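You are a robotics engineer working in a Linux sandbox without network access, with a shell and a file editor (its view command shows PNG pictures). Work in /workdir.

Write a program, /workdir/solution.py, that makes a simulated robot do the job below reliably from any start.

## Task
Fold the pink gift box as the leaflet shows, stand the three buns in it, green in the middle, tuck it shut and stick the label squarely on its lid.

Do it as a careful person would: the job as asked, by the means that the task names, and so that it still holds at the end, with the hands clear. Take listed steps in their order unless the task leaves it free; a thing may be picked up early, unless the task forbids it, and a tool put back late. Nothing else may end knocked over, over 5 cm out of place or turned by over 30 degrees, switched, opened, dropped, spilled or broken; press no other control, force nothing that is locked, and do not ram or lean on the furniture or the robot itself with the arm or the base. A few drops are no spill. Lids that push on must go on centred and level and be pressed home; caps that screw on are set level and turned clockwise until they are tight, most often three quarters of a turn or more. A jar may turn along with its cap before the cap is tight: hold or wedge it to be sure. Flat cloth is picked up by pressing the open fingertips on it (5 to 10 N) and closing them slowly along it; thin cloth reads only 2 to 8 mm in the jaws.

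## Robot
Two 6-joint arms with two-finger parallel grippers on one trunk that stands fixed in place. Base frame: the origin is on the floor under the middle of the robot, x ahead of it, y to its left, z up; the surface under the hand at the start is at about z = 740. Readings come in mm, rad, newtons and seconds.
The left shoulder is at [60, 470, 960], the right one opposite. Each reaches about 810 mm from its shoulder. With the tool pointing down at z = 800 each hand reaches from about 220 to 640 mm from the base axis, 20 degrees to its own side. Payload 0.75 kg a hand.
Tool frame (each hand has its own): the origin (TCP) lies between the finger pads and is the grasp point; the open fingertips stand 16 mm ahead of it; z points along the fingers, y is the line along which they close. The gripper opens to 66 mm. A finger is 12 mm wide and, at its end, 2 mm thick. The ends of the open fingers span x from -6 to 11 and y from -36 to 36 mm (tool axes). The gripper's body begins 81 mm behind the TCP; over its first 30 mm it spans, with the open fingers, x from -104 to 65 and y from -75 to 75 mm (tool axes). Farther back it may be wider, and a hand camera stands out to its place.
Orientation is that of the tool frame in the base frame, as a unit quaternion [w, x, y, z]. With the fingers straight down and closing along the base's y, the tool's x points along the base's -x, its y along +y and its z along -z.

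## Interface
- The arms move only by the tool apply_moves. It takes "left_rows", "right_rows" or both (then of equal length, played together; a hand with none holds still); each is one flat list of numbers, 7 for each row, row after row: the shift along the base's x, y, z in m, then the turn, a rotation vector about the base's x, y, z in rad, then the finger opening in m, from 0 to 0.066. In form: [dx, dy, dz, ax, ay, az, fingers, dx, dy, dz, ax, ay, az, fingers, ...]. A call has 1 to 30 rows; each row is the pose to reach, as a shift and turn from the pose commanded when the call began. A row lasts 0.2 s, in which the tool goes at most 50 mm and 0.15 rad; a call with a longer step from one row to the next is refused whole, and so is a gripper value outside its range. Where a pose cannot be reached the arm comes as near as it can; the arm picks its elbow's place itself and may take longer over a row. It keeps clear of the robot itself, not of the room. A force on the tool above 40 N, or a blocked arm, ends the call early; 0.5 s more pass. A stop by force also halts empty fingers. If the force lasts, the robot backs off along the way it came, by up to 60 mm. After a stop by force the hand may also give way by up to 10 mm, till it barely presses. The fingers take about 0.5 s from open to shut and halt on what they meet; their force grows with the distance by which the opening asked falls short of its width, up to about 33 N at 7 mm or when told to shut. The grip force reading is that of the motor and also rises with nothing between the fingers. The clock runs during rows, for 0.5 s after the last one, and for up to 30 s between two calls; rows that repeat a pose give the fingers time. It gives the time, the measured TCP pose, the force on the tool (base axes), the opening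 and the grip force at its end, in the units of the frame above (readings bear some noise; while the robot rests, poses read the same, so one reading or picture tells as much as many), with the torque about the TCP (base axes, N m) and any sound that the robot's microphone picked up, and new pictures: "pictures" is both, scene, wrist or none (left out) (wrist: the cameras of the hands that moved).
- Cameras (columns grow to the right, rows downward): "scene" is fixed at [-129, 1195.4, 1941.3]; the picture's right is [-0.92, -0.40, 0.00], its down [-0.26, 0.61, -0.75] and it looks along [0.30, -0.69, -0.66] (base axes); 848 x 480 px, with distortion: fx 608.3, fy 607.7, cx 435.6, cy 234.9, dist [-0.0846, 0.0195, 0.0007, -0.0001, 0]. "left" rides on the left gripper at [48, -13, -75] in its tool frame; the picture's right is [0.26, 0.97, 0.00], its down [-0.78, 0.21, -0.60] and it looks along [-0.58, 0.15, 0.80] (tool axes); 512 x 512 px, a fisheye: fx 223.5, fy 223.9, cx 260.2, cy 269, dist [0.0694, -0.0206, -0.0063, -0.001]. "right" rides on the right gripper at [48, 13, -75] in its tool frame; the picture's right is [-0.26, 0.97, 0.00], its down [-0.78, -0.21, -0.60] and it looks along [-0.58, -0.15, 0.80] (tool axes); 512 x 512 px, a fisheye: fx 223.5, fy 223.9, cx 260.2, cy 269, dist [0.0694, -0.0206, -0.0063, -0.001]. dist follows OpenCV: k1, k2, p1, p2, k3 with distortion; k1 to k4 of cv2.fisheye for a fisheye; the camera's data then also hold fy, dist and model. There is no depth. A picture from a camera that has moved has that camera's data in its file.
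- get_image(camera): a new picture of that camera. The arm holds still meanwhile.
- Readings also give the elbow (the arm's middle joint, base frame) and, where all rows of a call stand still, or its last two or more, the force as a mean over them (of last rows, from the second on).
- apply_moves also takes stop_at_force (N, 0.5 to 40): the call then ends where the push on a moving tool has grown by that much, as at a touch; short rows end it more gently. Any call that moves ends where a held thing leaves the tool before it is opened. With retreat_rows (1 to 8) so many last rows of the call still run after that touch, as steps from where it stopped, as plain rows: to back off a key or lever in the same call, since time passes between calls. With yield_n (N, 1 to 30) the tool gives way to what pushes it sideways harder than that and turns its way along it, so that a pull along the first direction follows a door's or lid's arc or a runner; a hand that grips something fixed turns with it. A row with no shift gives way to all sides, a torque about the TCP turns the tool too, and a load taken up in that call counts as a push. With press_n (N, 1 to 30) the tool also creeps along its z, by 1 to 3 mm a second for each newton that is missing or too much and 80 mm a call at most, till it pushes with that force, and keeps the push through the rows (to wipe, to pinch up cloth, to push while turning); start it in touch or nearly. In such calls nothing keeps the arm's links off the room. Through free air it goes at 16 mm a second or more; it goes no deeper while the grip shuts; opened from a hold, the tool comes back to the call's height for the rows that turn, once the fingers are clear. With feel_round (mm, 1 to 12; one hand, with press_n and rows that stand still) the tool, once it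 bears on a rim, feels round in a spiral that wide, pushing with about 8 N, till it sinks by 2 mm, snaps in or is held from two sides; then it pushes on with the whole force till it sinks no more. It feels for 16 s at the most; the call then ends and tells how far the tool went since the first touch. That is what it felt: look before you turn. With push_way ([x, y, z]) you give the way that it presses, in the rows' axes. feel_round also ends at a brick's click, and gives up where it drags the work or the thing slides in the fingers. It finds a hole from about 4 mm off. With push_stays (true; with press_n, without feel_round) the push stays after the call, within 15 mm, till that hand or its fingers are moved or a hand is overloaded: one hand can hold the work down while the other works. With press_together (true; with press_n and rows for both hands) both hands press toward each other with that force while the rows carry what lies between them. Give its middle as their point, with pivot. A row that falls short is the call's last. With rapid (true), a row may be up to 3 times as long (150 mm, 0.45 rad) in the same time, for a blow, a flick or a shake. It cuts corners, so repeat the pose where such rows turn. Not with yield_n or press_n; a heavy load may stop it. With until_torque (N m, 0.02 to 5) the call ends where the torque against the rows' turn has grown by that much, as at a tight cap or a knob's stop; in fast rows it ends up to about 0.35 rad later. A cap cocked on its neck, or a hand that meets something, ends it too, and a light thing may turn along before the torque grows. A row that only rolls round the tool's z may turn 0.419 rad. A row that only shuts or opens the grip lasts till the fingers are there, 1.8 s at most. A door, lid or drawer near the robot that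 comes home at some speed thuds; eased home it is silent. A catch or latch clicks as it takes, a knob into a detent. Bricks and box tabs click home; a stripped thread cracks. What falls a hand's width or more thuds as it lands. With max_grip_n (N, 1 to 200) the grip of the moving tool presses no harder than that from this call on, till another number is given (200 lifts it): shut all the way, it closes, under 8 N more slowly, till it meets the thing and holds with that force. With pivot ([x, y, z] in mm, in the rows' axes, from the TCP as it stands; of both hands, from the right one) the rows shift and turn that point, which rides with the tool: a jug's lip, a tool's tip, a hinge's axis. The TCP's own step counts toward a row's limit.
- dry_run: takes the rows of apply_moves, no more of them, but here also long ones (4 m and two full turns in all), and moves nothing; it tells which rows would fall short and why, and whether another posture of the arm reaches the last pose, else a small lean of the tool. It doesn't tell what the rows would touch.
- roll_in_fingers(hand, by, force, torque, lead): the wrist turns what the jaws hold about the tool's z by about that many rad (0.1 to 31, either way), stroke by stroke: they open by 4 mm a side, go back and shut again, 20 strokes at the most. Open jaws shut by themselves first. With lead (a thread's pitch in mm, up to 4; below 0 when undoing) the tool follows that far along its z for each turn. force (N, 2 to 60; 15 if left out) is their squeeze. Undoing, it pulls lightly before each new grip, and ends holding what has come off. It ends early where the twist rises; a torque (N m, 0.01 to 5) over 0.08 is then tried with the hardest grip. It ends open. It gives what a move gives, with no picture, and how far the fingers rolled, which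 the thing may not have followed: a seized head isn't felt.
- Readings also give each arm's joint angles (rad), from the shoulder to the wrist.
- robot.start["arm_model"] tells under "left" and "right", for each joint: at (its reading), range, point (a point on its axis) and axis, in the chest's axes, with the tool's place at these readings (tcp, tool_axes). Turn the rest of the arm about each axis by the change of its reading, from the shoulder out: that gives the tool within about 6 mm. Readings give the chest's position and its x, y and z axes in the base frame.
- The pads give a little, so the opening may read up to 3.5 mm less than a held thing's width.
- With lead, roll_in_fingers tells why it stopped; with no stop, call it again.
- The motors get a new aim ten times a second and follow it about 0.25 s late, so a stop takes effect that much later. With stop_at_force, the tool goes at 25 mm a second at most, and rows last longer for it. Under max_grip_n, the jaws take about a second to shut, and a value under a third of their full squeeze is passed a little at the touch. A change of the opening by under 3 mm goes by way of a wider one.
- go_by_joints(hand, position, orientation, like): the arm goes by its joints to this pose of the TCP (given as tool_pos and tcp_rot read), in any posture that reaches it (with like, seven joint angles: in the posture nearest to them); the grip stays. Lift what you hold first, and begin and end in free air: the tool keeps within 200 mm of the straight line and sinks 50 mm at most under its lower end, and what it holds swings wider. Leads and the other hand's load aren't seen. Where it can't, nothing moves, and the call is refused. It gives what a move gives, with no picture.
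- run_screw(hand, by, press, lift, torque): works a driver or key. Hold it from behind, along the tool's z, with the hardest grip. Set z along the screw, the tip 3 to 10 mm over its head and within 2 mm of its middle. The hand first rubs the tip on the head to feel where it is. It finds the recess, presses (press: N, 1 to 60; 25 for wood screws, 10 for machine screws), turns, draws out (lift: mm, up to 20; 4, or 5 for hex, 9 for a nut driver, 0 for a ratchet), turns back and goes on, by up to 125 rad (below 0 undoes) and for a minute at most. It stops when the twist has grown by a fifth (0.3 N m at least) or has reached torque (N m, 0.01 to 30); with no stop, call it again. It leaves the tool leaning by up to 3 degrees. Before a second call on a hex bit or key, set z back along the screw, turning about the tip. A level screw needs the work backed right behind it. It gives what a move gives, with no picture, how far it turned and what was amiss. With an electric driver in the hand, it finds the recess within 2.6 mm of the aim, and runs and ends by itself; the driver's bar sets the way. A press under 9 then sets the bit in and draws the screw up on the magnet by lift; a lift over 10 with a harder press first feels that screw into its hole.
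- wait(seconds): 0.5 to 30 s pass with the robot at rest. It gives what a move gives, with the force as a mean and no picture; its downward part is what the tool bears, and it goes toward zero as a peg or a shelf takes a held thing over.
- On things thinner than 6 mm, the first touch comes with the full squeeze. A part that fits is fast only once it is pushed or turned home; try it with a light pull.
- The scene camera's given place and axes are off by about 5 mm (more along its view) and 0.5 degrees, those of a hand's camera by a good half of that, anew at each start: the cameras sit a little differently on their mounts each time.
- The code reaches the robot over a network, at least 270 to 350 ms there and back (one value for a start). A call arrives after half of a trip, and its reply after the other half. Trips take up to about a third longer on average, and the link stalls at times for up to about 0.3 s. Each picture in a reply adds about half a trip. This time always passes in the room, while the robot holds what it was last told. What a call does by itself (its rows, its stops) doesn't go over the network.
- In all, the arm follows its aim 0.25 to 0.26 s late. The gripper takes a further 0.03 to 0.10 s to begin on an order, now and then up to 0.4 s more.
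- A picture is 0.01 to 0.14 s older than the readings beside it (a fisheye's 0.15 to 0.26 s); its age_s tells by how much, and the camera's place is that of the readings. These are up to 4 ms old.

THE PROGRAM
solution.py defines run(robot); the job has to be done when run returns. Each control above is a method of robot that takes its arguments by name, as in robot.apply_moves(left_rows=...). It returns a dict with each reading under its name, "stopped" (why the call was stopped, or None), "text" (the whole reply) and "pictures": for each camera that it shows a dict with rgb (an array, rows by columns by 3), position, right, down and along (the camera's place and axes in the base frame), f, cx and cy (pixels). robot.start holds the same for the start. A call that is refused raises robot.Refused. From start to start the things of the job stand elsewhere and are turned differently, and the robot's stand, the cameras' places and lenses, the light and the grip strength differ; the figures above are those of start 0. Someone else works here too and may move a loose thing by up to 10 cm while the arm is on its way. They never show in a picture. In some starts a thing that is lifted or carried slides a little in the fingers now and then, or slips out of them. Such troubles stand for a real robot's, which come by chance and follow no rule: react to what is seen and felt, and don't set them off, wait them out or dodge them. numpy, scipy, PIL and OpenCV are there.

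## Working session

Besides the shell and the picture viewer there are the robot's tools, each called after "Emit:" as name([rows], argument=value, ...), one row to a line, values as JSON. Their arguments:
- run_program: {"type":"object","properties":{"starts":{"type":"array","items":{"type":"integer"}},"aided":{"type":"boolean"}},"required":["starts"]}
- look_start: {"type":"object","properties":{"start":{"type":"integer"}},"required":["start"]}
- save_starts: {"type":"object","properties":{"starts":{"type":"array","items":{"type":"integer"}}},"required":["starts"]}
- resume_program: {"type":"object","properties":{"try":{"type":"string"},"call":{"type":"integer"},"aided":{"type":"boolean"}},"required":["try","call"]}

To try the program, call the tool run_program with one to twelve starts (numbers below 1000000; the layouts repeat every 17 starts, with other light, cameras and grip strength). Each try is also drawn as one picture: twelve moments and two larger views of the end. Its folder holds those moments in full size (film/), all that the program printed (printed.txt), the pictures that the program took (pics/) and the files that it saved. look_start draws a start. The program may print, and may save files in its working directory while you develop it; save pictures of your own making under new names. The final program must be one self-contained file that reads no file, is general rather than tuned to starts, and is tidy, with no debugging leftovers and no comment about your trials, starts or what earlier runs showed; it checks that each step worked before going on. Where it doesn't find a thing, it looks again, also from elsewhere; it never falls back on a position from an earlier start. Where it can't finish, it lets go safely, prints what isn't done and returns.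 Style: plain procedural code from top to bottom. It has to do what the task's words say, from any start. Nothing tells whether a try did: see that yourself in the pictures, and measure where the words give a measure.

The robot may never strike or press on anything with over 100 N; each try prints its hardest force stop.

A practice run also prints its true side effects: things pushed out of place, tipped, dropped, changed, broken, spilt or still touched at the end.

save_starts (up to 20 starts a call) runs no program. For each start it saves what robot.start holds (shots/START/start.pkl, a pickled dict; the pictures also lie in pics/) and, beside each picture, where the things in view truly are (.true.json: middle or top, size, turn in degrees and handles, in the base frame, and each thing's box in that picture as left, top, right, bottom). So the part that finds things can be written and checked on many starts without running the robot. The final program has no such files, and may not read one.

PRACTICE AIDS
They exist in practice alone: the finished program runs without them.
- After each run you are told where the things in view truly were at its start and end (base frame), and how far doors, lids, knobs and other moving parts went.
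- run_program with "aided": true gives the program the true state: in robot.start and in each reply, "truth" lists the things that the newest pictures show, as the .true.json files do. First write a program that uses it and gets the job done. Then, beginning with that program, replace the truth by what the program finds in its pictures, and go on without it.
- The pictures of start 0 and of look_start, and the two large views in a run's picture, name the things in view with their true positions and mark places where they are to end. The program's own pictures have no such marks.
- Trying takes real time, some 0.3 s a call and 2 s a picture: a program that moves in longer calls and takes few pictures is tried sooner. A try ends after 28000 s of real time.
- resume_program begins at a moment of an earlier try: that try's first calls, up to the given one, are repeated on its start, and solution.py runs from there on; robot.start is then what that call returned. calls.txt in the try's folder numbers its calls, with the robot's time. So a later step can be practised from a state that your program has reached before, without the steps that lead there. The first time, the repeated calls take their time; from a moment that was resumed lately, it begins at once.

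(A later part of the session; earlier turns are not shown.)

Emit:
run_program(starts=[46,47,48,49,50,51,52,53,54,55,56,62], aided=true)

```text
start 46: the program ran to its end; ended at 1097 s after 422 calls; force stops 0; side effects: none; picture: runs/077_start46/film.png
truly, at the start (base frame, mm): pink gift box middle [348.0, 46.0, 741.0], turned -92.0 degrees; purple cased bun middle [249.0, 354.0, 759.0], turned -103.0 degrees; green cased bun middle [384.0, 368.0, 759.0], turned -31.0 degrees; purple cased bun middle [484.0, 258.0, 759.0], turned 42.0 degrees; order label middle [466.0, -341.0, 815.0], turned -102.0 degrees; pink gift box right front ear middle [264.0, -73.0, 741.0], turned to -0.0 degrees (shut 90.0, open 0.0); pink gift box left inner wall middle [355.0, 243.0, 741.0], turned to -0.0 degrees (shut 90.0, open 0.0); pink gift box front wall middle [268.0, 49.0, 741.0], turned to 0.0 degrees (shut 90.0, open 0.0); pink gift box left wall top middle [354.0, 211.0, 741.0], turned to -0.0 degrees (shut 90.0, open 0.0); pink gift box right outer wall middle [343.0, -86.0, 741.0], turned to -0.0 degrees (shut 90.0, open 0.0); pink gift box left outer wall middle [353.0, 179.0, 741.0], turned to -0.0 degrees (shut 90.0, open 0.0); pink gift box right wall top middle [342.0, -118.0, 741.0], turned to -0.0 degrees (shut 90.0, open 0.0); pink gift box left back ear middle [431.0, 166.0, 741.0], turned to 0.0 degrees (shut 90.0, open 0.0); pink gift box right inner wall middle [341.0, -150.0, 741.0], turned to -0.0 degrees (shut 90.0, open 0.0); pink gift box right back ear middle [422.0, -79.0, 741.0], turned to 0.0 degrees (shut 90.0, open 0.0); pink gift box back wall middle [429.0, 44.0, 741.0], turned to -0.0 degrees (shut 90.0, open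 0.0)
truly, at the end (base frame, mm): order label middle [357.0, -50.0, 799.0], turned -75.0 degrees; label feeder middle [513.0, -350.0, 777.0], turned -102.0 degrees; pink gift box right wall top middle [370.0, -106.0, 800.0], turned to 86.1 degrees (shut 90.0, open 0.0); pink gift box right front ear middle [340.0, -114.0, 770.0], turned to 89.4 degrees (shut 90.0, open 0.0); pink gift box right outer wall middle [370.0, -109.0, 771.0], turned to 89.5 degrees (shut 90.0, open 0.0); pink gift box left wall top middle [317.0, 88.0, 800.0], turned to 85.9 degrees (shut 90.0, open 0.0); pink gift box right inner wall middle [369.0, -102.0, 772.0], turned to 93.2 degrees (shut 90.0, open 0.0); pink gift box right lid wing middle [369.0, -98.0, 776.0], turned to 89.0 degrees (shut 90.0, open 0.0); pink gift box left outer wall middle [316.0, 91.0, 771.0], turned to 89.5 degrees (shut 90.0, open 0.0); pink gift box left inner wall middle [318.0, 84.0, 772.0], turned to 93.3 degrees (shut 90.0, open 0.0); pink gift box left lid wing middle [320.0, 80.0, 776.0], turned to 89.0 degrees (shut 90.0, open 0.0); pink gift box front wall middle [292.0, -23.0, 770.0], turned to 86.7 degrees (shut 90.0, open 0.0); pink gift box tuck flap middle [296.0, -22.0, 769.0], turned to 87.8 degrees (shut 90.0, open 0.0); pink gift box lid middle [344.0, -9.0, 797.0], turned to 91.7 degrees (shut 90.0, open 0.0); pink gift box back wall middle [392.0, 4.0, 771.0], turned to 91.0 degrees (shut 90.0, open 0.0)
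truly, parts that move: pink gift box right front ear turns from 90 (shut) to 0 (open) degrees: -0 at the start, -33.1 to 140 on the way, 89.4 at the end; pink gift box left inner wall turns from 90 (shut) to 0 (open) degrees: -0 at the start, -0 to 108.7 on the way, 93.3 at the end; pink gift box front wall turns from 90 (shut) to 0 (open) degrees: 0 at the start, 0 to 149.8 on the way, 86.7 at the end; pink gift box left wall top turns from 90 (shut) to 0 (open) degrees: -0 at the start, -0 to 97.8 on the way, 85.9 at the end; pink gift box right outer wall turns from 90 (shut) to 0 (open) degrees: -0 at the start, -0.2 to 93.5 on the way, 89.5 at the end; pink gift box left outer wall turns from 90 (shut) to 0 (open) degrees: -0 at the start, -0.2 to 90.4 on the way, 89.5 at the end; pink gift box right wall top turns from 90 (shut) to 0 (open) degrees: -0 at the start, -0 to 97.9 on the way, 86.1 at the end; pink gift box left back ear turns from 90 (shut) to 0 (open) degrees: 0 at the start, -16.5 to 143.2 on the way, 89.4 at the end

start 47: the program ran to its end; ended at 1087 s after 404 calls; force stops 0; side effects: none; picture: runs/077_start47/film.png
truly, at the start (base frame, mm): pink gift box middle [329.0, -10.0, 741.0], turned -91.0 degrees; purple cased bun middle [317.0, 340.0, 759.0], turned -96.0 degrees; green cased bun middle [407.0, 286.0, 759.0], turned -58.0 degrees; purple cased bun middle [541.0, 355.0, 759.0], turned 31.0 degrees; order label middle [541.0, -348.0, 815.0], turned -105.0 degrees; pink gift box back wall middle [410.0, -12.0, 741.0], turned to -0.0 degrees (shut 90.0, open 0.0); pink gift box front wall middle [249.0, -8.0, 741.0], turned to 0.0 degrees (shut 90.0, open 0.0); pink gift box right outer wall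 middle [327.0, -142.0, 741.0], turned to -0.0 degrees (shut 90.0, open 0.0); pink gift box right back ear middle [406.0, -134.0, 741.0], turned to 0.0 degrees (shut 90.0, open 0.0); pink gift box lid middle [489.0, -13.0, 741.0], turned to -0.0 degrees (shut 90.0, open 0.0); pink gift box left outer wall middle [332.0, 123.0, 741.0], turned to -0.0 degrees (shut 90.0, open 0.0); pink gift box left back ear middle [411.0, 111.0, 741.0], turned to 0.0 degrees (shut 90.0, open 0.0); pink gift box right front ear middle [248.0, -131.0, 741.0], turned to -0.0 degrees (shut 90.0, open 0.0); pink gift box right wall top middle [326.0, -175.0, 741.0], turned to -0.0 degrees (shut 90.0, open 0.0); pink gift box left front ear middle [253.0, 114.0, 741.0], turned to -0.0 degrees (shut 90.0, open 0.0); pink gift box right lid wing middle [487.0, -126.0, 741.0], turned to 0.0 degrees (shut 90.0, open 0.0)
truly, at the end (base frame, mm): order label middle [346.0, -36.0, 799.0], turned -74.0 degrees; pink gift box left wall top middle [300.0, 96.0, 800.0], turned to 87.7 degrees (shut 90.0, open 0.0); pink gift box right wall top middle [359.0, -96.0, 800.0], turned to 88.2 degrees (shut 90.0, open 0.0); pink gift box right front ear middle [330.0, -105.0, 771.0], turned to 89.4 degrees (shut 90.0, open 0.0); pink gift box left outer wall middle [299.0, 99.0, 771.0], turned to 89.5 degrees (shut 90.0, open 0.0); pink gift box right outer wall middle [360.0, -99.0, 771.0], turned to 89.5 degrees (shut 90.0, open 0.0); pink gift box left inner wall middle [302.0, 92.0, 772.0], turned to 91.6 degrees (shut 90.0, open 0.0); pink gift box left lid wing middle [304.0, 88.0, 776.0], turned to 90.1 degrees (shut 90.0, open 0.0); pink gift box right inner wall middle [358.0, -92.0, 772.0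], turned to 91.1 degrees (shut 90.0, open 0.0); pink gift box right lid wing middle [358.0, -88.0, 776.0], turned to 89.0 degrees (shut 90.0, open 0.0); pink gift box left front ear middle [271.0, 87.0, 771.0], turned to 89.4 degrees (shut 90.0, open 0.0); label feeder middle [587.0, -360.0, 777.0], turned -105.0 degrees; pink gift box front wall middle [279.0, -16.0, 770.0], turned to 86.0 degrees (shut 90.0, open 0.0); pink gift box tuck flap middle [283.0, -14.0, 769.0], turned to 87.7 degrees (shut 90.0, open 0.0); pink gift box lid middle [330.0, 0.0, 797.0], turned to 91.7 degrees (shut 90.0, open 0.0); pink gift box back wall middle [379.0, 15.0, 771.0], turned to 91.0 degrees (shut 90.0, open 0.0)
truly, parts that move: pink gift box back wall turns from 90 (shut) to 0 (open) degrees: -0 at the start, -0.1 to 143.8 on the way, 91 at the end; pink gift box front wall turns from 90 (shut) to 0 (open) degrees: 0 at the start, 0 to 148.7 on the way, 86 at the end; pink gift box right outer wall turns from 90 (shut) to 0 (open) degrees: -0 at the start, -0.4 to 93 on the way, 89.5 at the end; pink gift box right back ear turns from 90 (shut) to 0 (open) degrees: 0 at the start, -5.8 to 132.5 on the way, 89.4 at the end; pink gift box lid turns from 90 (shut) to 0 (open) degrees: -0 at the start, -4.1 to 91.7 on the way, 91.7 at the end; pink gift box left outer wall turns from 90 (shut) to 0 (open) degrees: -0 at the start, -0.1 to 90.4 on the way, 89.5 at the end; pink gift box left back ear turns from 90 (shut) to 0 (open) degrees: 0 at the start, -16.1 to 141.8 on the way, 89.4 at the end; pink gift box right front ear turns from 90 (shut) to 0 (open) degrees: -0 at the start, -28.4 to 142.8 on the way, 89.4 at the end

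start 48: the program ran to its end; ended at 1103 s after 425 calls; force stops 0; side effects: none; picture: runs/077_start48/film.png
truly, at the start (base frame, mm): pink gift box middle [381.0, -13.0, 741.0], turned -84.0 degrees; purple cased bun middle [249.0, 345.0, 759.0], turned -76.0 degrees; green cased bun middle [286.0, 241.0, 759.0], turned -73.0 degrees; purple cased bun middle [504.0, 379.0, 759.0], turned -22.0 degrees; order label middle [528.0, -334.0, 815.0], turned -82.0 degrees; pink gift box front wall middle [302.0, -21.0, 741.0], turned to 0.0 degrees (shut 90.0, open 0.0); pink gift box right front ear middle [316.0, -143.0, 741.0], turned to -0.0 degrees (shut 90.0, open 0.0); pink gift box right outer wall middle [396.0, -144.0, 741.0], turned to -0.0 degrees (shut 90.0, open 0.0); pink gift box back wall middle [461.0, -4.0, 741.0], turned to -0.0 degrees (shut 90.0, open 0.0); pink gift box right wall top middle [400.0, -176.0, 741.0], turned to -0.0 degrees (shut 90.0, open 0.0); pink gift box right back ear middle [473.0, -125.0, 741.0], turned to 0.0 degrees (shut 90.0, open 0.0); pink gift box left front ear middle [289.0, 100.0, 741.0], turned to -0.0 degrees (shut 90.0, open 0.0); pink gift box left outer wall middle [367.0, 119.0, 741.0], turned to -0.0 degrees (shut 90.0, open 0.0); pink gift box left inner wall middle [359.0, 183.0, 741.0], turned to -0.0 degrees (shut 90.0, open 0.0); pink gift box right inner wall middle [403.0, -208.0, 741.0], turned to -0.0 degrees (shut 90.0, open 0.0); pink gift box left wall top middle [363.0, 151.0, 741.0], turned to -0.0 degrees (shut 90.0, open 0.0)
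truly, at the end (base frame, mm): order label middle [349.0, -42.0, 799.0], turned -74.0 degrees; pink gift box right wall top middle [364.0, -101.0, 800.0], turned to 88.8 degrees (shut 90.0, open 0.0); pink gift box right front ear middle [333.0, -110.0, 771.0], turned to 89.4 degrees (shut 90.0, open 0.0); pink gift box left wall top middle [306.0, 91.0, 800.0], turned to 88.5 degrees (shut 90.0, open 0.0); pink gift box right outer wall middle [365.0, -104.0, 771.0], turned to 89.5 degrees (shut 90.0, open 0.0); pink gift box left outer wall middle [305.0, 94.0, 771.0], turned to 89.5 degrees (shut 90.0, open 0.0); label feeder middle [576.0, -327.0, 777.0], turned -82.0 degrees; pink gift box right inner wall middle [363.0, -97.0, 771.0], turned to 90.5 degrees (shut 90.0, open 0.0); pink gift box right lid wing middle [363.0, -93.0, 776.0], turned to 88.9 degrees (shut 90.0, open 0.0); pink gift box left inner wall middle [307.0, 88.0, 772.0], turned to 90.8 degrees (shut 90.0, open 0.0); pink gift box left lid wing middle [309.0, 84.0, 776.0], turned to 89.6 degrees (shut 90.0, open 0.0); pink gift box front wall middle [283.0, -21.0, 770.0], turned to 83.6 degrees (shut 90.0, open 0.0); pink gift box tuck flap middle [288.0, -19.0, 769.0], turned to 88.1 degrees (shut 90.0, open 0.0); pink gift box lid middle [335.0, -5.0, 797.0], turned to 91.3 degrees (shut 90.0, open 0.0); pink gift box back wall middle [384.0, 10.0, 771.0], turned to 91.3 degrees (shut 90.0, open 0.0)
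truly, parts that move: pink gift box front wall turns from 90 (shut) to 0 (open) degrees: 0 at the start, 0 to 149.3 on the way, 83.6 at the end; pink gift box right front ear turns from 90 (shut) to 0 (open) degrees: -0 at the start, -31 to 142.5 on the way, 89.4 at the end; pink gift box right outer wall turns from 90 (shut) to 0 (open) degrees: -0 at the start, -0.2 to 93 on the way, 89.5 at the end; pink gift box back wall turns from 90 (shut) to 0 (open) degrees: -0 at the start, -0.1 to 143.4 on the way, 91.3 at the end; pink gift box right wall top turns from 90 (shut) to 0 (open) degrees: -0 at the start, -0 to 90.6 on the way, 88.8 at the end; pink gift box right back ear turns from 90 (shut) to 0 (open) degrees: 0 at the start, -4.6 to 133.8 on the way, 89.4 at the end; pink gift box left front ear turns from 90 (shut) to 0 (open) degrees: -0 at the start, -31 to 142.8 on the way, 89.4 at the end; pink gift box left outer wall turns from 90 (shut) to 0 (open) degrees: -0 at the start, -0.2 to 90.4 on the way, 89.5 at the end

start 49: the program ran to its end; ended at 1076 s after 404 calls; force stops 0; side effects: none; picture: runs/077_start49/film.png
truly, at the start (base frame, mm): pink gift box middle [316.0, 14.0, 741.0], turned -55.0 degrees; purple cased bun middle [288.0, 375.0, 759.0], turned -80.0 degrees; green cased bun middle [317.0, 277.0, 759.0], turned -20.0 degrees; purple cased bun middle [577.0, 263.0, 759.0], turned 27.0 degrees; order label middle [319.0, -397.0, 815.0], turned -125.0 degrees; pink gift box right outer wall middle [392.0, -94.0, 741.0], turned to -0.0 degrees (shut 90.0, open 0.0); pink gift box right front ear middle [322.0, -131.0, 741.0], turned to -0.0 degrees (shut 90.0, open 0.0); pink gift box front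 wall middle [250.0, -32.0, 741.0], turned to 0.0 degrees (shut 90.0, open 0.0); pink gift box right wall top middle [411.0, -120.0, 741.0], turned to -0.0 degrees (shut 90.0, open 0.0); pink gift box right back ear middle [451.0, -40.0, 741.0], turned to 0.0 degrees (shut 90.0, open 0.0); pink gift box back wall middle [381.0, 61.0, 741.0], turned to -0.0 degrees (shut 90.0, open 0.0); pink gift box right inner wall middle [429.0, -146.0, 741.0], turned to -0.0 degrees (shut 90.0, open 0.0); pink gift box right lid wing middle [511.0, 14.0, 741.0], turned to 0.0 degrees (shut 90.0, open 0.0); pink gift box lid middle [446.0, 107.0, 741.0], turned to -0.0 degrees (shut 90.0, open 0.0); pink gift box left outer wall middle [239.0, 122.0, 741.0], turned to -0.0 degrees (shut 90.0, open 0.0); pink gift box left front ear middle [180.0, 68.0, 741.0], turned to -0.0 degrees (shut 90.0, open 0.0)
truly, at the end (base frame, mm): order label middle [361.0, -52.0, 799.0], turned -74.0 degrees; label feeder middle [358.0, -424.0, 777.0], turned -125.0 degrees; pink gift box right wall top middle [375.0, -110.0, 800.0], turned to 86.0 degrees (shut 90.0, open 0.0); pink gift box right front ear middle [346.0, -119.0, 770.0], turned to 89.4 degrees (shut 90.0, open 0.0); pink gift box left wall top middle [315.0, 82.0, 799.0], turned to 91.6 degrees (shut 90.0, open 0.0); pink gift box right outer wall middle [376.0, -113.0, 771.0], turned to 89.5 degrees (shut 90.0, open 0.0); pink gift box right inner wall middle [374.0, -106.0, 772.0], turned to 93.3 degrees (shut 90.0, open 0.0); pink gift box right lid wing middle [374.0, -102.0, 776.0], turned to 89.6 degrees (shut 90.0, open 0.0); pink gift box left outer wall middle [314.0, 85.0, 771.0], turned to 89.5 degrees (shut 90.0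, open 0.0); pink gift box left inner wall middle [316.0, 78.0, 771.0], turned to 87.6 degrees (shut 90.0, open 0.0); pink gift box left lid wing middle [319.0, 75.0, 776.0], turned to 88.9 degrees (shut 90.0, open 0.0); pink gift box front wall middle [294.0, -30.0, 770.0], turned to 86.4 degrees (shut 90.0, open 0.0); pink gift box tuck flap middle [298.0, -29.0, 769.0], turned to 87.9 degrees (shut 90.0, open 0.0); pink gift box lid middle [346.0, -14.0, 797.0], turned to 91.5 degrees (shut 90.0, open 0.0); pink gift box back wall middle [394.0, 1.0, 771.0], turned to 91.1 degrees (shut 90.0, open 0.0)
truly, parts that move: pink gift box right outer wall turns from 90 (shut) to 0 (open) degrees: -0 at the start, -1.3 to 93.1 on the way, 89.5 at the end; pink gift box right front ear turns from 90 (shut) to 0 (open) degrees: -0 at the start, -31.2 to 143.3 on the way, 89.4 at the end; pink gift box front wall turns from 90 (shut) to 0 (open) degrees: 0 at the start, 0 to 149.4 on the way, 86.4 at the end; pink gift box right wall top turns from 90 (shut) to 0 (open) degrees: -0 at the start, -0 to 90.4 on the way, 86 at the end; pink gift box right back ear turns from 90 (shut) to 0 (open) degrees: 0 at the start, -6.3 to 134.8 on the way, 89.4 at the end; pink gift box back wall turns from 90 (shut) to 0 (open) degrees: -0 at the start, -0.1 to 144 on the way, 91.1 at the end; pink gift box right inner wall turns from 90 (shut) to 0 (open) degrees: -0 at the start, -0 to 108.9 on the way, 93.3 at the end; pink gift box right lid wing turns from 90 (shut) to 0 (open) degrees: 0 at the start, -0.2 to 151.9 on the way, 89.6 at the end

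start 50: the program ran to its end; ended at 1148 s after 437 calls; force stops 0; side effects: none; picture: runs/077_start50/film.png
truly, at the start (base frame, mm): pink gift box middle [331.0, -31.0, 741.0], turned -71.0 degrees; purple cased bun middle [354.0, 236.0, 759.0], turned -57.0 degrees; green cased bun middle [393.0, 341.0, 759.0], turned -76.0 degrees; purple cased bun middle [631.0, 200.0, 759.0], turned 44.0 degrees; order label middle [357.0, -342.0, 815.0], turned -115.0 degrees; pink gift box left inner wall middle [268.0, 155.0, 741.0], turned to -0.0 degrees (shut 90.0, open 0.0); pink gift box left wall top middle [278.0, 125.0, 741.0], turned to -0.0 degrees (shut 90.0, open 0.0); pink gift box left outer wall middle [288.0, 95.0, 741.0], turned to -0.0 degrees (shut 90.0, open 0.0); pink gift box left back ear middle [366.0, 110.0, 741.0], turned to 0.0 degrees (shut 90.0, open 0.0); pink gift box left lid wing middle [446.0, 127.0, 741.0], turned to 0.0 degrees (shut 90.0, open 0.0); pink gift box left front ear middle [217.0, 60.0, 741.0], turned to -0.0 degrees (shut 90.0, open 0.0); pink gift box front wall middle [254.0, -56.0, 741.0], turned to 0.0 degrees (shut 90.0, open 0.0); pink gift box right front ear middle [295.0, -172.0, 741.0], turned to -0.0 degrees (shut 90.0, open 0.0); pink gift box back wall middle [407.0, -5.0, 741.0], turned to -0.0 degrees (shut 90.0, open 0.0); pink gift box right outer wall middle [373.0, -156.0, 741.0], turned to -0.0 degrees (shut 90.0, open 0.0); pink gift box right wall top middle [383.0, -187.0, 741.0], turned to -0.0 degrees (shut 90.0, open 0.0)
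truly, at the end (base frame, mm): order label middle [355.0, -49.0, 799.0], turned -74.0 degrees; label feeder middle [401.0, -362.0, 777.0], turned -115.0 degrees; pink gift box right wall top middle [368.0, -106.0, 800.0], turned to 87.6 degrees (shut 90.0, open 0.0); pink gift box right front ear middle [338.0, -115.0, 771.0], turned to 89.4 degrees (shut 90.0, open 0.0); pink gift box left wall top middle [310.0, 86.0, 799.0], turned to 92.5 degrees (shut 90.0, open 0.0); pink gift box right outer wall middle [369.0, -109.0, 771.0], turned to 89.5 degrees (shut 90.0, open 0.0); pink gift box right inner wall middle [367.0, -102.0, 772.0], turned to 91.7 degrees (shut 90.0, open 0.0); pink gift box right lid wing middle [367.0, -98.0, 776.0], turned to 89.3 degrees (shut 90.0, open 0.0); pink gift box left outer wall middle [309.0, 89.0, 771.0], turned to 89.5 degrees (shut 90.0, open 0.0); pink gift box left inner wall middle [311.0, 82.0, 771.0], turned to 86.8 degrees (shut 90.0, open 0.0); pink gift box left lid wing middle [313.0, 79.0, 776.0], turned to 88.9 degrees (shut 90.0, open 0.0); pink gift box left front ear middle [280.0, 77.0, 771.0], turned to 89.4 degrees (shut 90.0, open 0.0); pink gift box front wall middle [287.0, -25.0, 770.0], turned to 85.3 degrees (shut 90.0, open 0.0); pink gift box tuck flap middle [292.0, -24.0, 769.0], turned to 87.8 degrees (shut 90.0, open 0.0); pink gift box lid middle [339.0, -10.0, 797.0], turned to 91.6 degrees (shut 90.0, open 0.0); pink gift box back wall middle [388.0, 5.0, 771.0], turned to 91.1 degrees (shut 90.0, open 0.0)
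truly, parts that move: pink gift box left inner wall turns from 90 (shut) to 0 (open) degrees: -0 at the start, -0 to 108.3 on the way, 86.8 at the end; pink gift box left wall top turns from 90 (shut) to 0 (open) degrees: -0 at the start, -0 to 97.8 on the way, 92.5 at the end; pink gift box left outer wall turns from 90 (shut) to 0 (open) degrees: -0 at the start, -0.1 to 90.4 on the way, 89.5 at the end; pink gift box left back ear turns from 90 (shut) to 0 (open) degrees: 0 at the start, -17.2 to 141.6 on the way, 89.4 at the end; pink gift box left lid wing turns from 90 (shut) to 0 (open) degrees: 0 at the start, -10.7 to 153.9 on the way, 88.9 at the end; pink gift box left front ear turns from 90 (shut) to 0 (open) degrees: -0 at the start, -28.3 to 143.5 on the way, 89.4 at the end; pink gift box front wall turns from 90 (shut) to 0 (open) degrees: 0 at the start, 0 to 148.7 on the way, 85.3 at the end; pink gift box right front ear turns from 90 (shut) to 0 (open) degrees: -0 at the start, -28.3 to 141.2 on the way, 89.4 at the end

start 51: the program ran to its end; ended at 1105 s after 432 calls; force stops 0; side effects: none; picture: runs/077_start51/film.png
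truly, at the start (base frame, mm): pink gift box middle [342.0, -40.0, 741.0], turned -113.0 degrees; purple cased bun middle [303.0, 330.0, 759.0], turned -105.0 degrees; green cased bun middle [411.0, 261.0, 759.0], turned -5.0 degrees; purple cased bun middle [585.0, 212.0, 759.0], turned 42.0 degrees; order label middle [467.0, -349.0, 815.0], turned -113.0 degrees; pink gift box front wall middle [268.0, -8.0, 741.0], turned to 0.0 degrees (shut 90.0, open 0.0); pink gift box right front ear middle [221.0, -121.0, 741.0], turned to -0.0 degrees (shut 90.0, open 0.0); pink gift box right outer wall middle [289.0, -161.0, 741.0], turned to -0.0 degrees (shut 90.0, open 0.0); pink gift box right wall top middle [276.0, -191.0, 741.0], turned to -0.0 degrees (shut 90.0, open 0.0); pink gift box back wall middle [416.0, -72.0, 741.0], turned to -0.0 degrees (shut 90.0, open 0.0); pink gift box left inner wall middle [420.0, 140.0, 741.0], turned to -0.0 degrees (shut 90.0, open 0.0); pink gift box right back ear middle [366.0, -183.0, 741.0], turned to 0.0 degrees (shut 90.0, open 0.0); pink gift box right inner wall middle [264.0, -220.0, 741.0], turned to -0.0 degrees (shut 90.0, open 0.0); pink gift box left wall top middle [407.0, 112.0, 741.0], turned to -0.0 degrees (shut 90.0, open 0.0); pink gift box left front ear middle [318.0, 104.0, 741.0], turned to -0.0 degrees (shut 90.0, open 0.0); pink gift box left outer wall middle [394.0, 82.0, 741.0], turned to -0.0 degrees (shut 90.0, open 0.0)
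truly, at the end (base frame, mm): order label middle [347.0, -21.0, 799.0], turned -75.0 degrees; label feeder middle [511.0, -368.0, 777.0], turned -113.0 degrees; pink gift box left wall top middle [307.0, 113.0, 800.0], turned to 88.1 degrees (shut 90.0, open 0.0); pink gift box left outer wall middle [306.0, 116.0, 771.0], turned to 89.5 degrees (shut 90.0, open 0.0); pink gift box left inner wall middle [308.0, 110.0, 772.0], turned to 91.2 degrees (shut 90.0, open 0.0); pink gift box left lid wing middle [310.0, 106.0, 776.0], turned to 90.0 degrees (shut 90.0, open 0.0); pink gift box left front ear middle [278.0, 105.0, 770.0], turned to 89.4 degrees (shut 90.0, open 0.0); pink gift box right wall top middle [361.0, -80.0, 799.0], turned to 92.4 degrees (shut 90.0, open 0.0); pink gift box right front ear middle [331.0, -88.0, 770.0], turned to 89.4 degrees (shut 90.0, open 0.0); pink gift box right outer wall middle [362.0, -83.0, 771.0], turned to 89.5 degrees (shut 90.0, open 0.0); pink gift box right inner wall middle [360.0, -76.0, 771.0], turned to 86.9 degrees (shut 90.0, open 0.0); pink gift box right lid wing middle [360.0, -72.0, 776.0], turned to 88.9 degrees (shut 90.0, open 0.0); pink gift box lid middle [334.0, 17.0, 797.0], turned to 91.3 degrees (shut 90.0, open 0.0); pink gift box back wall middle [383.0, 30.0, 771.0], turned to 91.3 degrees (shut 90.0, open 0.0); pink gift box tuck flap middle [287.0, 4.0, 769.0], turned to 88.1 degrees (shut 90.0, open 0.0); pink gift box front wall middle [283.0, 2.0, 770.0], turned to 86.6 degrees (shut 90.0, open 0.0)
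truly, parts that move: pink gift box front wall turns from 90 (shut) to 0 (open) degrees: 0 at the start, 0 to 149.5 on the way, 86.6 at the end; pink gift box right front ear turns from 90 (shut) to 0 (open) degrees: -0 at the start, -31.9 to 142.6 on the way, 89.4 at the end; pink gift box right outer wall turns from 90 (shut) to 0 (open) degrees: -0 at the start, -0.2 to 93.7 on the way, 89.5 at the end; pink gift box right wall top turns from 90 (shut) to 0 (open) degrees: -0 at the start, -0 to 94.2 on the way, 92.4 at the end; pink gift box back wall turns from 90 (shut) to 0 (open) degrees: -0 at the start, -0 to 144.1 on the way, 91.3 at the end; pink gift box left inner wall turns from 90 (shut) to 0 (open) degrees: -0 at the start, -0 to 109.5 on the way, 91.2 at the end; pink gift box right back ear turns from 90 (shut) to 0 (open) degrees: 0 at the start, -6.3 to 133.3 on the way, 89.5 at the end; pink gift box right inner wall turns from 90 (shut) to 0 (open) degrees: -0 at the start, -0 to 109.1 on the way, 86.9 at the end

start 52: the program ran to its end; ended at 1096 s after 427 calls; force stops 0; side effects: none; picture: runs/077_start52/film.png
truly, at the start (base frame, mm): pink gift box middle [357.0, -48.0, 741.0], turned -89.0 degrees; purple cased bun middle [260.0, 358.0, 759.0], turned -86.0 degrees; green cased bun middle [447.0, 227.0, 759.0], turned -66.0 degrees; purple cased bun middle [426.0, 346.0, 759.0], turned 41.0 degrees; order label middle [495.0, -322.0, 815.0], turned -100.0 degrees; pink gift box front wall middle [277.0, -50.0, 741.0], turned to 0.0 degrees (shut 90.0, open 0.0); pink gift box left inner wall middle [352.0, 148.0, 741.0], turned to -0.0 degrees (shut 90.0, open 0.0); pink gift box left front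 ear middle [275.0, 72.0, 741.0], turned to -0.0 degrees (shut 90.0, open 0.0); pink gift box left wall top middle [353.0, 116.0, 741.0], turned to -0.0 degrees (shut 90.0, open 0.0); pink gift box right front ear middle [281.0, -173.0, 741.0], turned to -0.0 degrees (shut 90.0, open 0.0); pink gift box left outer wall middle [354.0, 84.0, 741.0], turned to -0.0 degrees (shut 90.0, open 0.0); pink gift box back wall middle [438.0, -46.0, 741.0], turned to -0.0 degrees (shut 90.0, open 0.0); pink gift box right outer wall middle [360.0, -181.0, 741.0], turned to -0.0 degrees (shut 90.0, open 0.0); pink gift box left back ear middle [433.0, 76.0, 741.0], turned to 0.0 degrees (shut 90.0, open 0.0); pink gift box right wall top middle [361.0, -213.0, 741.0], turned to -0.0 degrees (shut 90.0, open 0.0); pink gift box left lid wing middle [514.0, 69.0, 741.0], turned to 0.0 degrees (shut 90.0, open 0.0)
truly, at the end (base frame, mm): order label middle [358.0, -55.0, 799.0], turned -75.0 degrees; label feeder middle [542.0, -331.0, 777.0], turned -100.0 degrees; pink gift box right wall top middle [371.0, -114.0, 800.0], turned to 87.3 degrees (shut 90.0, open 0.0); pink gift box right front ear middle [341.0, -123.0, 771.0], turned to 89.4 degrees (shut 90.0, open 0.0); pink gift box right outer wall middle [372.0, -118.0, 771.0], turned to 89.5 degrees (shut 90.0, open 0.0); pink gift box left wall top middle [317.0, 79.0, 799.0], turned to 90.9 degrees (shut 90.0, open 0.0); pink gift box right inner wall middle [370.0, -111.0, 772.0], turned to 92.0 degrees (shut 90.0, open 0.0); pink gift box right lid wing middle [370.0, -106.0, 776.0], turned to 90.0 degrees (shut 90.0, open 0.0); pink gift box left outer wall middle [316.0, 82.0, 771.0], turned to 89.5 degrees (shut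 90.0, open 0.0); pink gift box left inner wall middle [318.0, 75.0, 771.0], turned to 88.4 degrees (shut 90.0, open 0.0); pink gift box left lid wing middle [320.0, 71.0, 776.0], turned to 88.9 degrees (shut 90.0, open 0.0); pink gift box front wall middle [292.0, -32.0, 770.0], turned to 86.0 degrees (shut 90.0, open 0.0); pink gift box lid middle [344.0, -18.0, 797.0], turned to 91.4 degrees (shut 90.0, open 0.0); pink gift box tuck flap middle [297.0, -31.0, 769.0], turned to 88.0 degrees (shut 90.0, open 0.0); pink gift box back wall middle [393.0, -4.0, 771.0], turned to 91.2 degrees (shut 90.0, open 0.0)
truly, parts that move: pink gift box front wall turns from 90 (shut) to 0 (open) degrees: 0 at the start, 0 to 149.2 on the way, 86 at the end; pink gift box left inner wall turns from 90 (shut) to 0 (open) degrees: -0 at the start, -0 to 102.5 on the way, 88.4 at the end; pink gift box left front ear turns from 90 (shut) to 0 (open) degrees: -0 at the start, -30.7 to 143.4 on the way, 89.4 at the end; pink gift box left wall top turns from 90 (shut) to 0 (open) degrees: -0 at the start, -0.1 to 92.7 on the way, 90.9 at the end; pink gift box right front ear turns from 90 (shut) to 0 (open) degrees: -0 at the start, -30.7 to 142.1 on the way, 89.4 at the end; pink gift box left outer wall turns from 90 (shut) to 0 (open) degrees: -0 at the start, -0.2 to 90.4 on the way, 89.5 at the end; pink gift box back wall turns from 90 (shut) to 0 (open) degrees: -0 at the start, -0.2 to 143.9 on the way, 91.2 at the end; pink gift box right outer wall turns from 90 (shut) to 0 (open) degrees: -0 at the start, -0.2 to 93.6 on the way, 89.5 at the end

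start 53: the program ran to its end; ended at 1092 s after 429 calls; force stops 0; side effects: none; picture: runs/077_start53/film.png
truly, at the start (base frame, mm): pink gift box middle [359.0, -28.0, 741.0], turned -58.0 degrees; purple cased bun middle [282.0, 341.0, 759.0], turned -115.0 degrees; green cased bun middle [399.0, 339.0, 759.0], turned -72.0 degrees; purple cased bun middle [620.0, 261.0, 759.0], turned -20.0 degrees; order label middle [520.0, -346.0, 815.0], turned -87.0 degrees; pink gift box front wall middle [291.0, -70.0, 741.0], turned to 0.0 degrees (shut 90.0, open 0.0); pink gift box right front ear middle [357.0, -174.0, 741.0], turned to -0.0 degrees (shut 90.0, open 0.0); pink gift box left front ear middle [227.0, 34.0, 741.0], turned to -0.0 degrees (shut 90.0, open 0.0); pink gift box left lid wing middle [434.0, 153.0, 741.0], turned to 0.0 degrees (shut 90.0, open 0.0); pink gift box left back ear middle [361.0, 118.0, 741.0], turned to 0.0 degrees (shut 90.0, open 0.0); pink gift box right outer wall middle [429.0, -140.0, 741.0], turned to -0.0 degrees (shut 90.0, open 0.0); pink gift box left outer wall middle [288.0, 84.0, 741.0], turned to -0.0 degrees (shut 90.0, open 0.0); pink gift box back wall middle [427.0, 15.0, 741.0], turned to -0.0 degrees (shut 90.0, open 0.0); pink gift box left inner wall middle [254.0, 138.0, 741.0], turned to -0.0 degrees (shut 90.0, open 0.0); pink gift box right wall top middle [446.0, -167.0, 741.0], turned to -0.0 degrees (shut 90.0, open 0.0); pink gift box left wall top middle [271.0, 112.0, 741.0], turned to -0.0 degrees (shut 90.0, open 0.0)
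truly, at the end (base frame, mm): order label middle [362.0, -51.0, 799.0], turned -73.0 degrees; pink gift box right wall top middle [376.0, -108.0, 800.0], turned to 85.9 degrees (shut 90.0, open 0.0); pink gift box right front ear middle [345.0, -118.0, 771.0], turned to 89.4 degrees (shut 90.0, open 0.0); label feeder middle [568.0, -344.0, 777.0], turned -87.0 degrees; pink gift box left wall top middle [317.0, 83.0, 799.0], turned to 92.8 degrees (shut 90.0, open 0.0); pink gift box right outer wall middle [376.0, -112.0, 771.0], turned to 89.5 degrees (shut 90.0, open 0.0); pink gift box right inner wall middle [374.0, -105.0, 772.0], turned to 93.4 degrees (shut 90.0, open 0.0); pink gift box right lid wing middle [374.0, -100.0, 776.0], turned to 90.1 degrees (shut 90.0, open 0.0); pink gift box left outer wall middle [316.0, 86.0, 771.0], turned to 89.5 degrees (shut 90.0, open 0.0); pink gift box left inner wall middle [318.0, 80.0, 771.0], turned to 86.5 degrees (shut 90.0, open 0.0); pink gift box left lid wing middle [320.0, 76.0, 776.0], turned to 88.9 degrees (shut 90.0, open 0.0); pink gift box left front ear middle [287.0, 74.0, 771.0], turned to 89.4 degrees (shut 90.0, open 0.0); pink gift box front wall middle [295.0, -28.0, 770.0], turned to 84.9 degrees (shut 90.0, open 0.0); pink gift box tuck flap middle [299.0, -27.0, 769.0], turned to 88.1 degrees (shut 90.0, open 0.0); pink gift box lid middle [346.0, -12.0, 797.0], turned to 91.3 degrees (shut 90.0, open 0.0); pink gift box back wall middle [395.0, 2.0, 771.0], turned to 91.3 degrees (shut 90.0, open 0.0)
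truly, parts that move: pink gift box front wall turns from 90 (shut) to 0 (open) degrees: 0 at the start, 0 to 148.3 on the way, 84.9 at the end; pink gift box right front ear turns from 90 (shut) to 0 (open) degrees: -0 at the start, -27.8 to 141.6 on the way, 89.4 at the end; pink gift box left front ear turns from 90 (shut) to 0 (open) degrees: -0 at the start, -27.8 to 142.3 on the way, 89.4 at the end; pink gift box left lid wing turns from 90 (shut) to 0 (open) degrees: 0 at the start, -10.6 to 149 on the way, 88.9 at the end; pink gift box left back ear turns from 90 (shut) to 0 (open) degrees: 0 at the start, -16.6 to 140.5 on the way, 89.5 at the end; pink gift box right outer wall turns from 90 (shut) to 0 (open) degrees: -0 at the start, -2.7 to 93.2 on the way, 89.5 at the end; pink gift box left outer wall turns from 90 (shut) to 0 (open) degrees: -0 at the start, -0.1 to 90.4 on the way, 89.5 at the end; pink gift box back wall turns from 90 (shut) to 0 (open) degrees: -0 at the start, -0.1 to 143.3 on the way, 91.3 at the end

start 54: the program ran to its end; ended at 1131 s after 436 calls; force stops 0; side effects: none; picture: runs/077_start54/film.png
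truly, at the start (base frame, mm): pink gift box middle [334.0, 21.0, 741.0], turned -113.0 degrees; purple cased bun middle [291.0, 332.0, 759.0], turned -121.0 degrees; green cased bun middle [414.0, 332.0, 759.0], turned -20.0 degrees; purple cased bun middle [573.0, 296.0, 759.0], turned 41.0 degrees; order label middle [417.0, -360.0, 815.0], turned -84.0 degrees; pink gift box back wall middle [408.0, -11.0, 741.0], turned to -0.0 degrees (shut 90.0, open 0.0); pink gift box right back ear middle [359.0, -123.0, 741.0], turned to 0.0 degrees (shut 90.0, open 0.0); pink gift box right outer wall middle [282.0, -101.0, 741.0], turned to -0.0 degrees (shut 90.0, open 0.0); pink gift box front wall middle [260.0, 52.0, 741.0], turned to 0.0 degrees (shut 90.0, open 0.0); pink gift box right wall top middle [270.0, -131.0, 741.0], turned to -0.0 degrees (shut 90.0, open 0.0); pink gift box lid middle [481.0, -41.0, 741.0], turned to -0.0 degrees (shut 90.0, open 0.0); pink gift box right front ear middle [214.0, -61.0, 741.0], turned to -0.0 degrees (shut 90.0, open 0.0); pink gift box right lid wing middle [437.0, -146.0, 741.0], turned to 0.0 degrees (shut 90.0, open 0.0); pink gift box right inner wall middle [257.0, -160.0, 741.0], turned to -0.0 degrees (shut 90.0, open 0.0); pink gift box left back ear middle [455.0, 103.0, 741.0], turned to 0.0 degrees (shut 90.0, open 0.0); pink gift box left outer wall middle [386.0, 143.0, 741.0], turned to -0.0 degrees (shut 90.0, open 0.0)
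truly, at the end (base frame, mm): pink gift box middle [340.0, -11.0, 741.0], turned -75.0 degrees; order label middle [355.0, -48.0, 799.0], turned -75.0 degrees; label feeder middle [465.0, -356.0, 777.0], turned -84.0 degrees; pink gift box right wall top middle [366.0, -108.0, 800.0], turned to 85.7 degrees (shut 90.0, open 0.0); pink gift box right front ear middle [335.0, -116.0, 771.0], turned to 89.4 degrees (shut 90.0, open 0.0); pink gift box left wall top middle [313.0, 86.0, 799.0], turned to 92.0 degrees (shut 90.0, open 0.0); pink gift box right outer wall middle [367.0, -111.0, 771.0], turned to 89.5 degrees (shut 90.0, open 0.0); pink gift box right inner wall middle [365.0, -104.0, 772.0], turned to 93.6 degrees (shut 90.0, open 0.0); pink gift box right lid wing middle [365.0, -100.0, 776.0], turned to 89.5 degrees (shut 90.0, open 0.0); pink gift box left outer wall middle [312.0, 89.0, 771.0], turned to 89.5 degrees (shut 90.0, open 0.0); pink gift box left inner wall middle [314.0, 82.0, 771.0], turned to 87.3 degrees (shut 90.0, open 0.0); pink gift box left lid wing middle [316.0, 78.0, 776.0], turned to 88.9 degrees (shut 90.0, open 0.0); pink gift box left front ear middle [283.0, 77.0, 771.0], turned to 89.4 degrees (shut 90.0, open 0.0); pink gift box front wall middle [287.0, -25.0, 770.0], turned to 85.0 degrees (shut 90.0, open 0.0); pink gift box lid middle [340.0, -11.0, 797.0], turned to 91.4 degrees (shut 90.0, open 0.0); pink gift box tuck flap middle [292.0, -24.0, 769.0], turned to 88.0 degrees (shut 90.0, open 0.0)
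truly, parts that move: pink gift box back wall turns from 90 (shut) to 0 (open) degrees: -0 at the start, -0.2 to 144.1 on the way, 91.2 at the end; pink gift box right back ear turns from 90 (shut) to 0 (open) degrees: 0 at the start, -6.5 to 135.1 on the way, 89.4 at the end; pink gift box right outer wall turns from 90 (shut) to 0 (open) degrees: -0 at the start, -0.2 to 93 on the way, 89.5 at the end; pink gift box front wall turns from 90 (shut) to 0 (open) degrees: 0 at the start, 0 to 148.8 on the way, 85 at the end; pink gift box right wall top turns from 90 (shut) to 0 (open) degrees: -0 at the start, -0.5 to 91.1 on the way, 85.7 at the end; pink gift box lid turns from 90 (shut) to 0 (open) degrees: -0 at the start, -3.7 to 91.6 on the way, 91.4 at the end; pink gift box right front ear turns from 90 (shut) to 0 (open) degrees: -0 at the start, -28.8 to 141.4 on the way, 89.4 at the end; pink gift box right lid wing turns from 90 (shut) to 0 (open) degrees: 0 at the start, -0.2 to 152.7 on the way, 89.5 at the end

start 55: the program ran to its end; ended at 1382 s after 507 calls; force stops 0; side effects: none; picture: runs/077_start55/film.png
truly, at the start (base frame, mm): pink gift box middle [341.0, 26.0, 741.0], turned -123.0 degrees; purple cased bun middle [258.0, 278.0, 759.0], turned -66.0 degrees; green cased bun middle [381.0, 345.0, 759.0], turned -43.0 degrees; purple cased bun middle [499.0, 321.0, 759.0], turned 49.0 degrees; order label middle [452.0, -350.0, 815.0], turned -93.0 degrees; pink gift box right outer wall middle [268.0, -85.0, 741.0], turned to -0.0 degrees (shut 90.0, open 0.0); pink gift box left inner wall middle [449.0, 190.0, 741.0], turned to -0.0 degrees (shut 90.0, open 0.0); pink gift box right wall top middle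 [250.0, -112.0, 741.0], turned to -0.0 degrees (shut 90.0, open 0.0); pink gift box right back ear middle [339.0, -120.0, 741.0], turned to 0.0 degrees (shut 90.0, open 0.0); pink gift box right front ear middle [207.0, -33.0, 741.0], turned to -0.0 degrees (shut 90.0, open 0.0); pink gift box right inner wall middle [233.0, -138.0, 741.0], turned to 0.0 degrees (shut 90.0, open 0.0); pink gift box left wall top middle [431.0, 164.0, 741.0], turned to -0.0 degrees (shut 90.0, open 0.0); pink gift box left front ear middle [342.0, 172.0, 741.0], turned to -0.0 degrees (shut 90.0, open 0.0); pink gift box back wall middle [408.0, -18.0, 741.0], turned to -0.0 degrees (shut 90.0, open 0.0); pink gift box front wall middle [274.0, 70.0, 741.0], turned to 0.0 degrees (shut 90.0, open 0.0); pink gift box left outer wall middle [413.0, 137.0, 741.0], turned to -0.0 degrees (shut 90.0, open 0.0)
truly, at the end (base frame, mm): pink gift box middle [280.0, -25.0, 741.0], turned -75.0 degrees; purple cased bun middle [284.0, 46.0, 762.0], turned 87.0 degrees; green cased bun middle [296.0, -16.0, 762.0], turned -43.0 degrees; purple cased bun middle [312.0, -78.0, 762.0], turned 56.0 degrees; order label middle [452.0, -350.0, 815.0], turned -93.0 degrees; label feeder middle [500.0, -352.0, 777.0], turned -93.0 degrees; pink gift box right lid wing middle [332.0, -110.0, 850.0], turned to 80.0 degrees (shut 90.0, open 0.0); pink gift box right wall top middle [305.0, -122.0, 800.0], turned to 87.5 degrees (shut 90.0, open 0.0); pink gift box right front ear middle [274.0, -130.0, 771.0], turned to 89.4 degrees (shut 90.0, open 0.0); pink gift box left lid wing middle [284.0, 79.0, 849.0], turned to 70.5 degrees (shut 90.0, open 0.0); pink gift box right outer wall middle [306.0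, -125.0, 771.0], turned to 89.5 degrees (shut 90.0, open 0.0); pink gift box right inner wall middle [304.0, -118.0, 772.0], turned to 91.7 degrees (shut 90.0, open 0.0); pink gift box left wall top middle [254.0, 72.0, 799.0], turned to 93.0 degrees (shut 90.0, open 0.0); pink gift box tuck flap middle [306.0, -18.0, 913.0], turned to 56.4 degrees (shut 90.0, open 0.0); pink gift box left outer wall middle [254.0, 75.0, 771.0], turned to 89.5 degrees (shut 90.0, open 0.0); pink gift box left inner wall middle [255.0, 68.0, 771.0], turned to 86.3 degrees (shut 90.0, open 0.0)
truly, parts that move: pink gift box right outer wall turns from 90 (shut) to 0 (open) degrees: -0 at the start, -0.7 to 93.7 on the way, 89.5 at the end; pink gift box left inner wall turns from 90 (shut) to 0 (open) degrees: -0 at the start, -0 to 99.1 on the way, 86.3 at the end; pink gift box right wall top turns from 90 (shut) to 0 (open) degrees: -0 at the start, -0 to 97.9 on the way, 87.5 at the end; pink gift box right back ear turns from 90 (shut) to 0 (open) degrees: 0 at the start, -7.1 to 131 on the way, 89.4 at the end; pink gift box right front ear turns from 90 (shut) to 0 (open) degrees: -0 at the start, -28.4 to 140.8 on the way, 89.4 at the end; pink gift box right inner wall turns from 90 (shut) to 0 (open) degrees: 0 at the start, -0.1 to 101.5 on the way, 91.7 at the end; pink gift box left wall top turns from 90 (shut) to 0 (open) degrees: -0 at the start, -0 to 93.2 on the way, 93 at the end; pink gift box left front ear turns from 90 (shut) to 0 (open) degrees: -0 at the start, -28.4 to 145.2 on the way, 89.4 at the end
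NOT DONE tuck

start 56: the program ran to its end; ended at 1054 s after 417 calls; force stops 0; side effects: none; picture: runs/077_start56/film.png
truly, at the start (base frame, mm): pink gift box middle [374.0, 48.0, 741.0], turned -112.0 degrees; purple cased bun middle [246.0, 246.0, 759.0], turned -75.0 degrees; green cased bun middle [367.0, 338.0, 759.0], turned -13.0 degrees; purple cased bun middle [580.0, 270.0, 759.0], turned 32.0 degrees; order label middle [368.0, -387.0, 815.0], turned -87.0 degrees; pink gift box right front ear middle [256.0, -37.0, 741.0], turned to -0.0 degrees (shut 90.0, open 0.0); pink gift box right outer wall middle [325.0, -76.0, 741.0], turned to -0.0 degrees (shut 90.0, open 0.0); pink gift box right wall top middle [314.0, -106.0, 741.0], turned to -0.0 degrees (shut 90.0, open 0.0); pink gift box right inner wall middle [302.0, -135.0, 741.0], turned to -0.0 degrees (shut 90.0, open 0.0); pink gift box right back ear middle [403.0, -95.0, 741.0], turned to 0.0 degrees (shut 90.0, open 0.0); pink gift box front wall middle [299.0, 77.0, 741.0], turned to 0.0 degrees (shut 90.0, open 0.0); pink gift box left inner wall middle [446.0, 230.0, 741.0], turned to -0.0 degrees (shut 90.0, open 0.0); pink gift box left wall top middle [435.0, 201.0, 741.0], turned to -0.0 degrees (shut 90.0, open 0.0); pink gift box back wall middle [449.0, 18.0, 741.0], turned to -0.0 degrees (shut 90.0, open 0.0); pink gift box left front ear middle [345.0, 191.0, 741.0], turned to -0.0 degrees (shut 90.0, open 0.0); pink gift box left outer wall middle [423.0, 171.0, 741.0], turned to -0.0 degrees (shut 90.0, open 0.0)
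truly, at the end (base frame, mm): order label middle [355.0, -49.0, 799.0], turned -77.0 degrees; label feeder middle [416.0, -384.0, 777.0], turned -87.0 degrees; pink gift box right wall top middle [363.0, -110.0, 800.0], turned to 85.5 degrees (shut 90.0, open 0.0); pink gift box left wall top middle [317.0, 85.0, 800.0], turned to 87.7 degrees (shut 90.0, open 0.0); pink gift box right front ear middle [332.0, -117.0, 771.0], turned to 89.4 degrees (shut 90.0, open 0.0); pink gift box right outer wall middle [363.0, -113.0, 771.0], turned to 89.5 degrees (shut 90.0, open 0.0); pink gift box left outer wall middle [316.0, 88.0, 771.0], turned to 89.5 degrees (shut 90.0, open 0.0); pink gift box right inner wall middle [362.0, -106.0, 772.0], turned to 93.8 degrees (shut 90.0, open 0.0); pink gift box right lid wing middle [362.0, -102.0, 776.0], turned to 90.0 degrees (shut 90.0, open 0.0); pink gift box left inner wall middle [318.0, 81.0, 772.0], turned to 91.6 degrees (shut 90.0, open 0.0); pink gift box left lid wing middle [319.0, 78.0, 776.0], turned to 89.0 degrees (shut 90.0, open 0.0); pink gift box left front ear middle [286.0, 78.0, 771.0], turned to 89.4 degrees (shut 90.0, open 0.0); pink gift box front wall middle [287.0, -25.0, 770.0], turned to 84.6 degrees (shut 90.0, open 0.0); pink gift box lid middle [340.0, -12.0, 797.0], turned to 91.3 degrees (shut 90.0, open 0.0); pink gift box tuck flap middle [292.0, -24.0, 769.0], turned to 88.1 degrees (shut 90.0, open 0.0); pink gift box back wall middle [389.0, -1.0, 771.0], turned to 91.3 degrees (shut 90.0, open 0.0)
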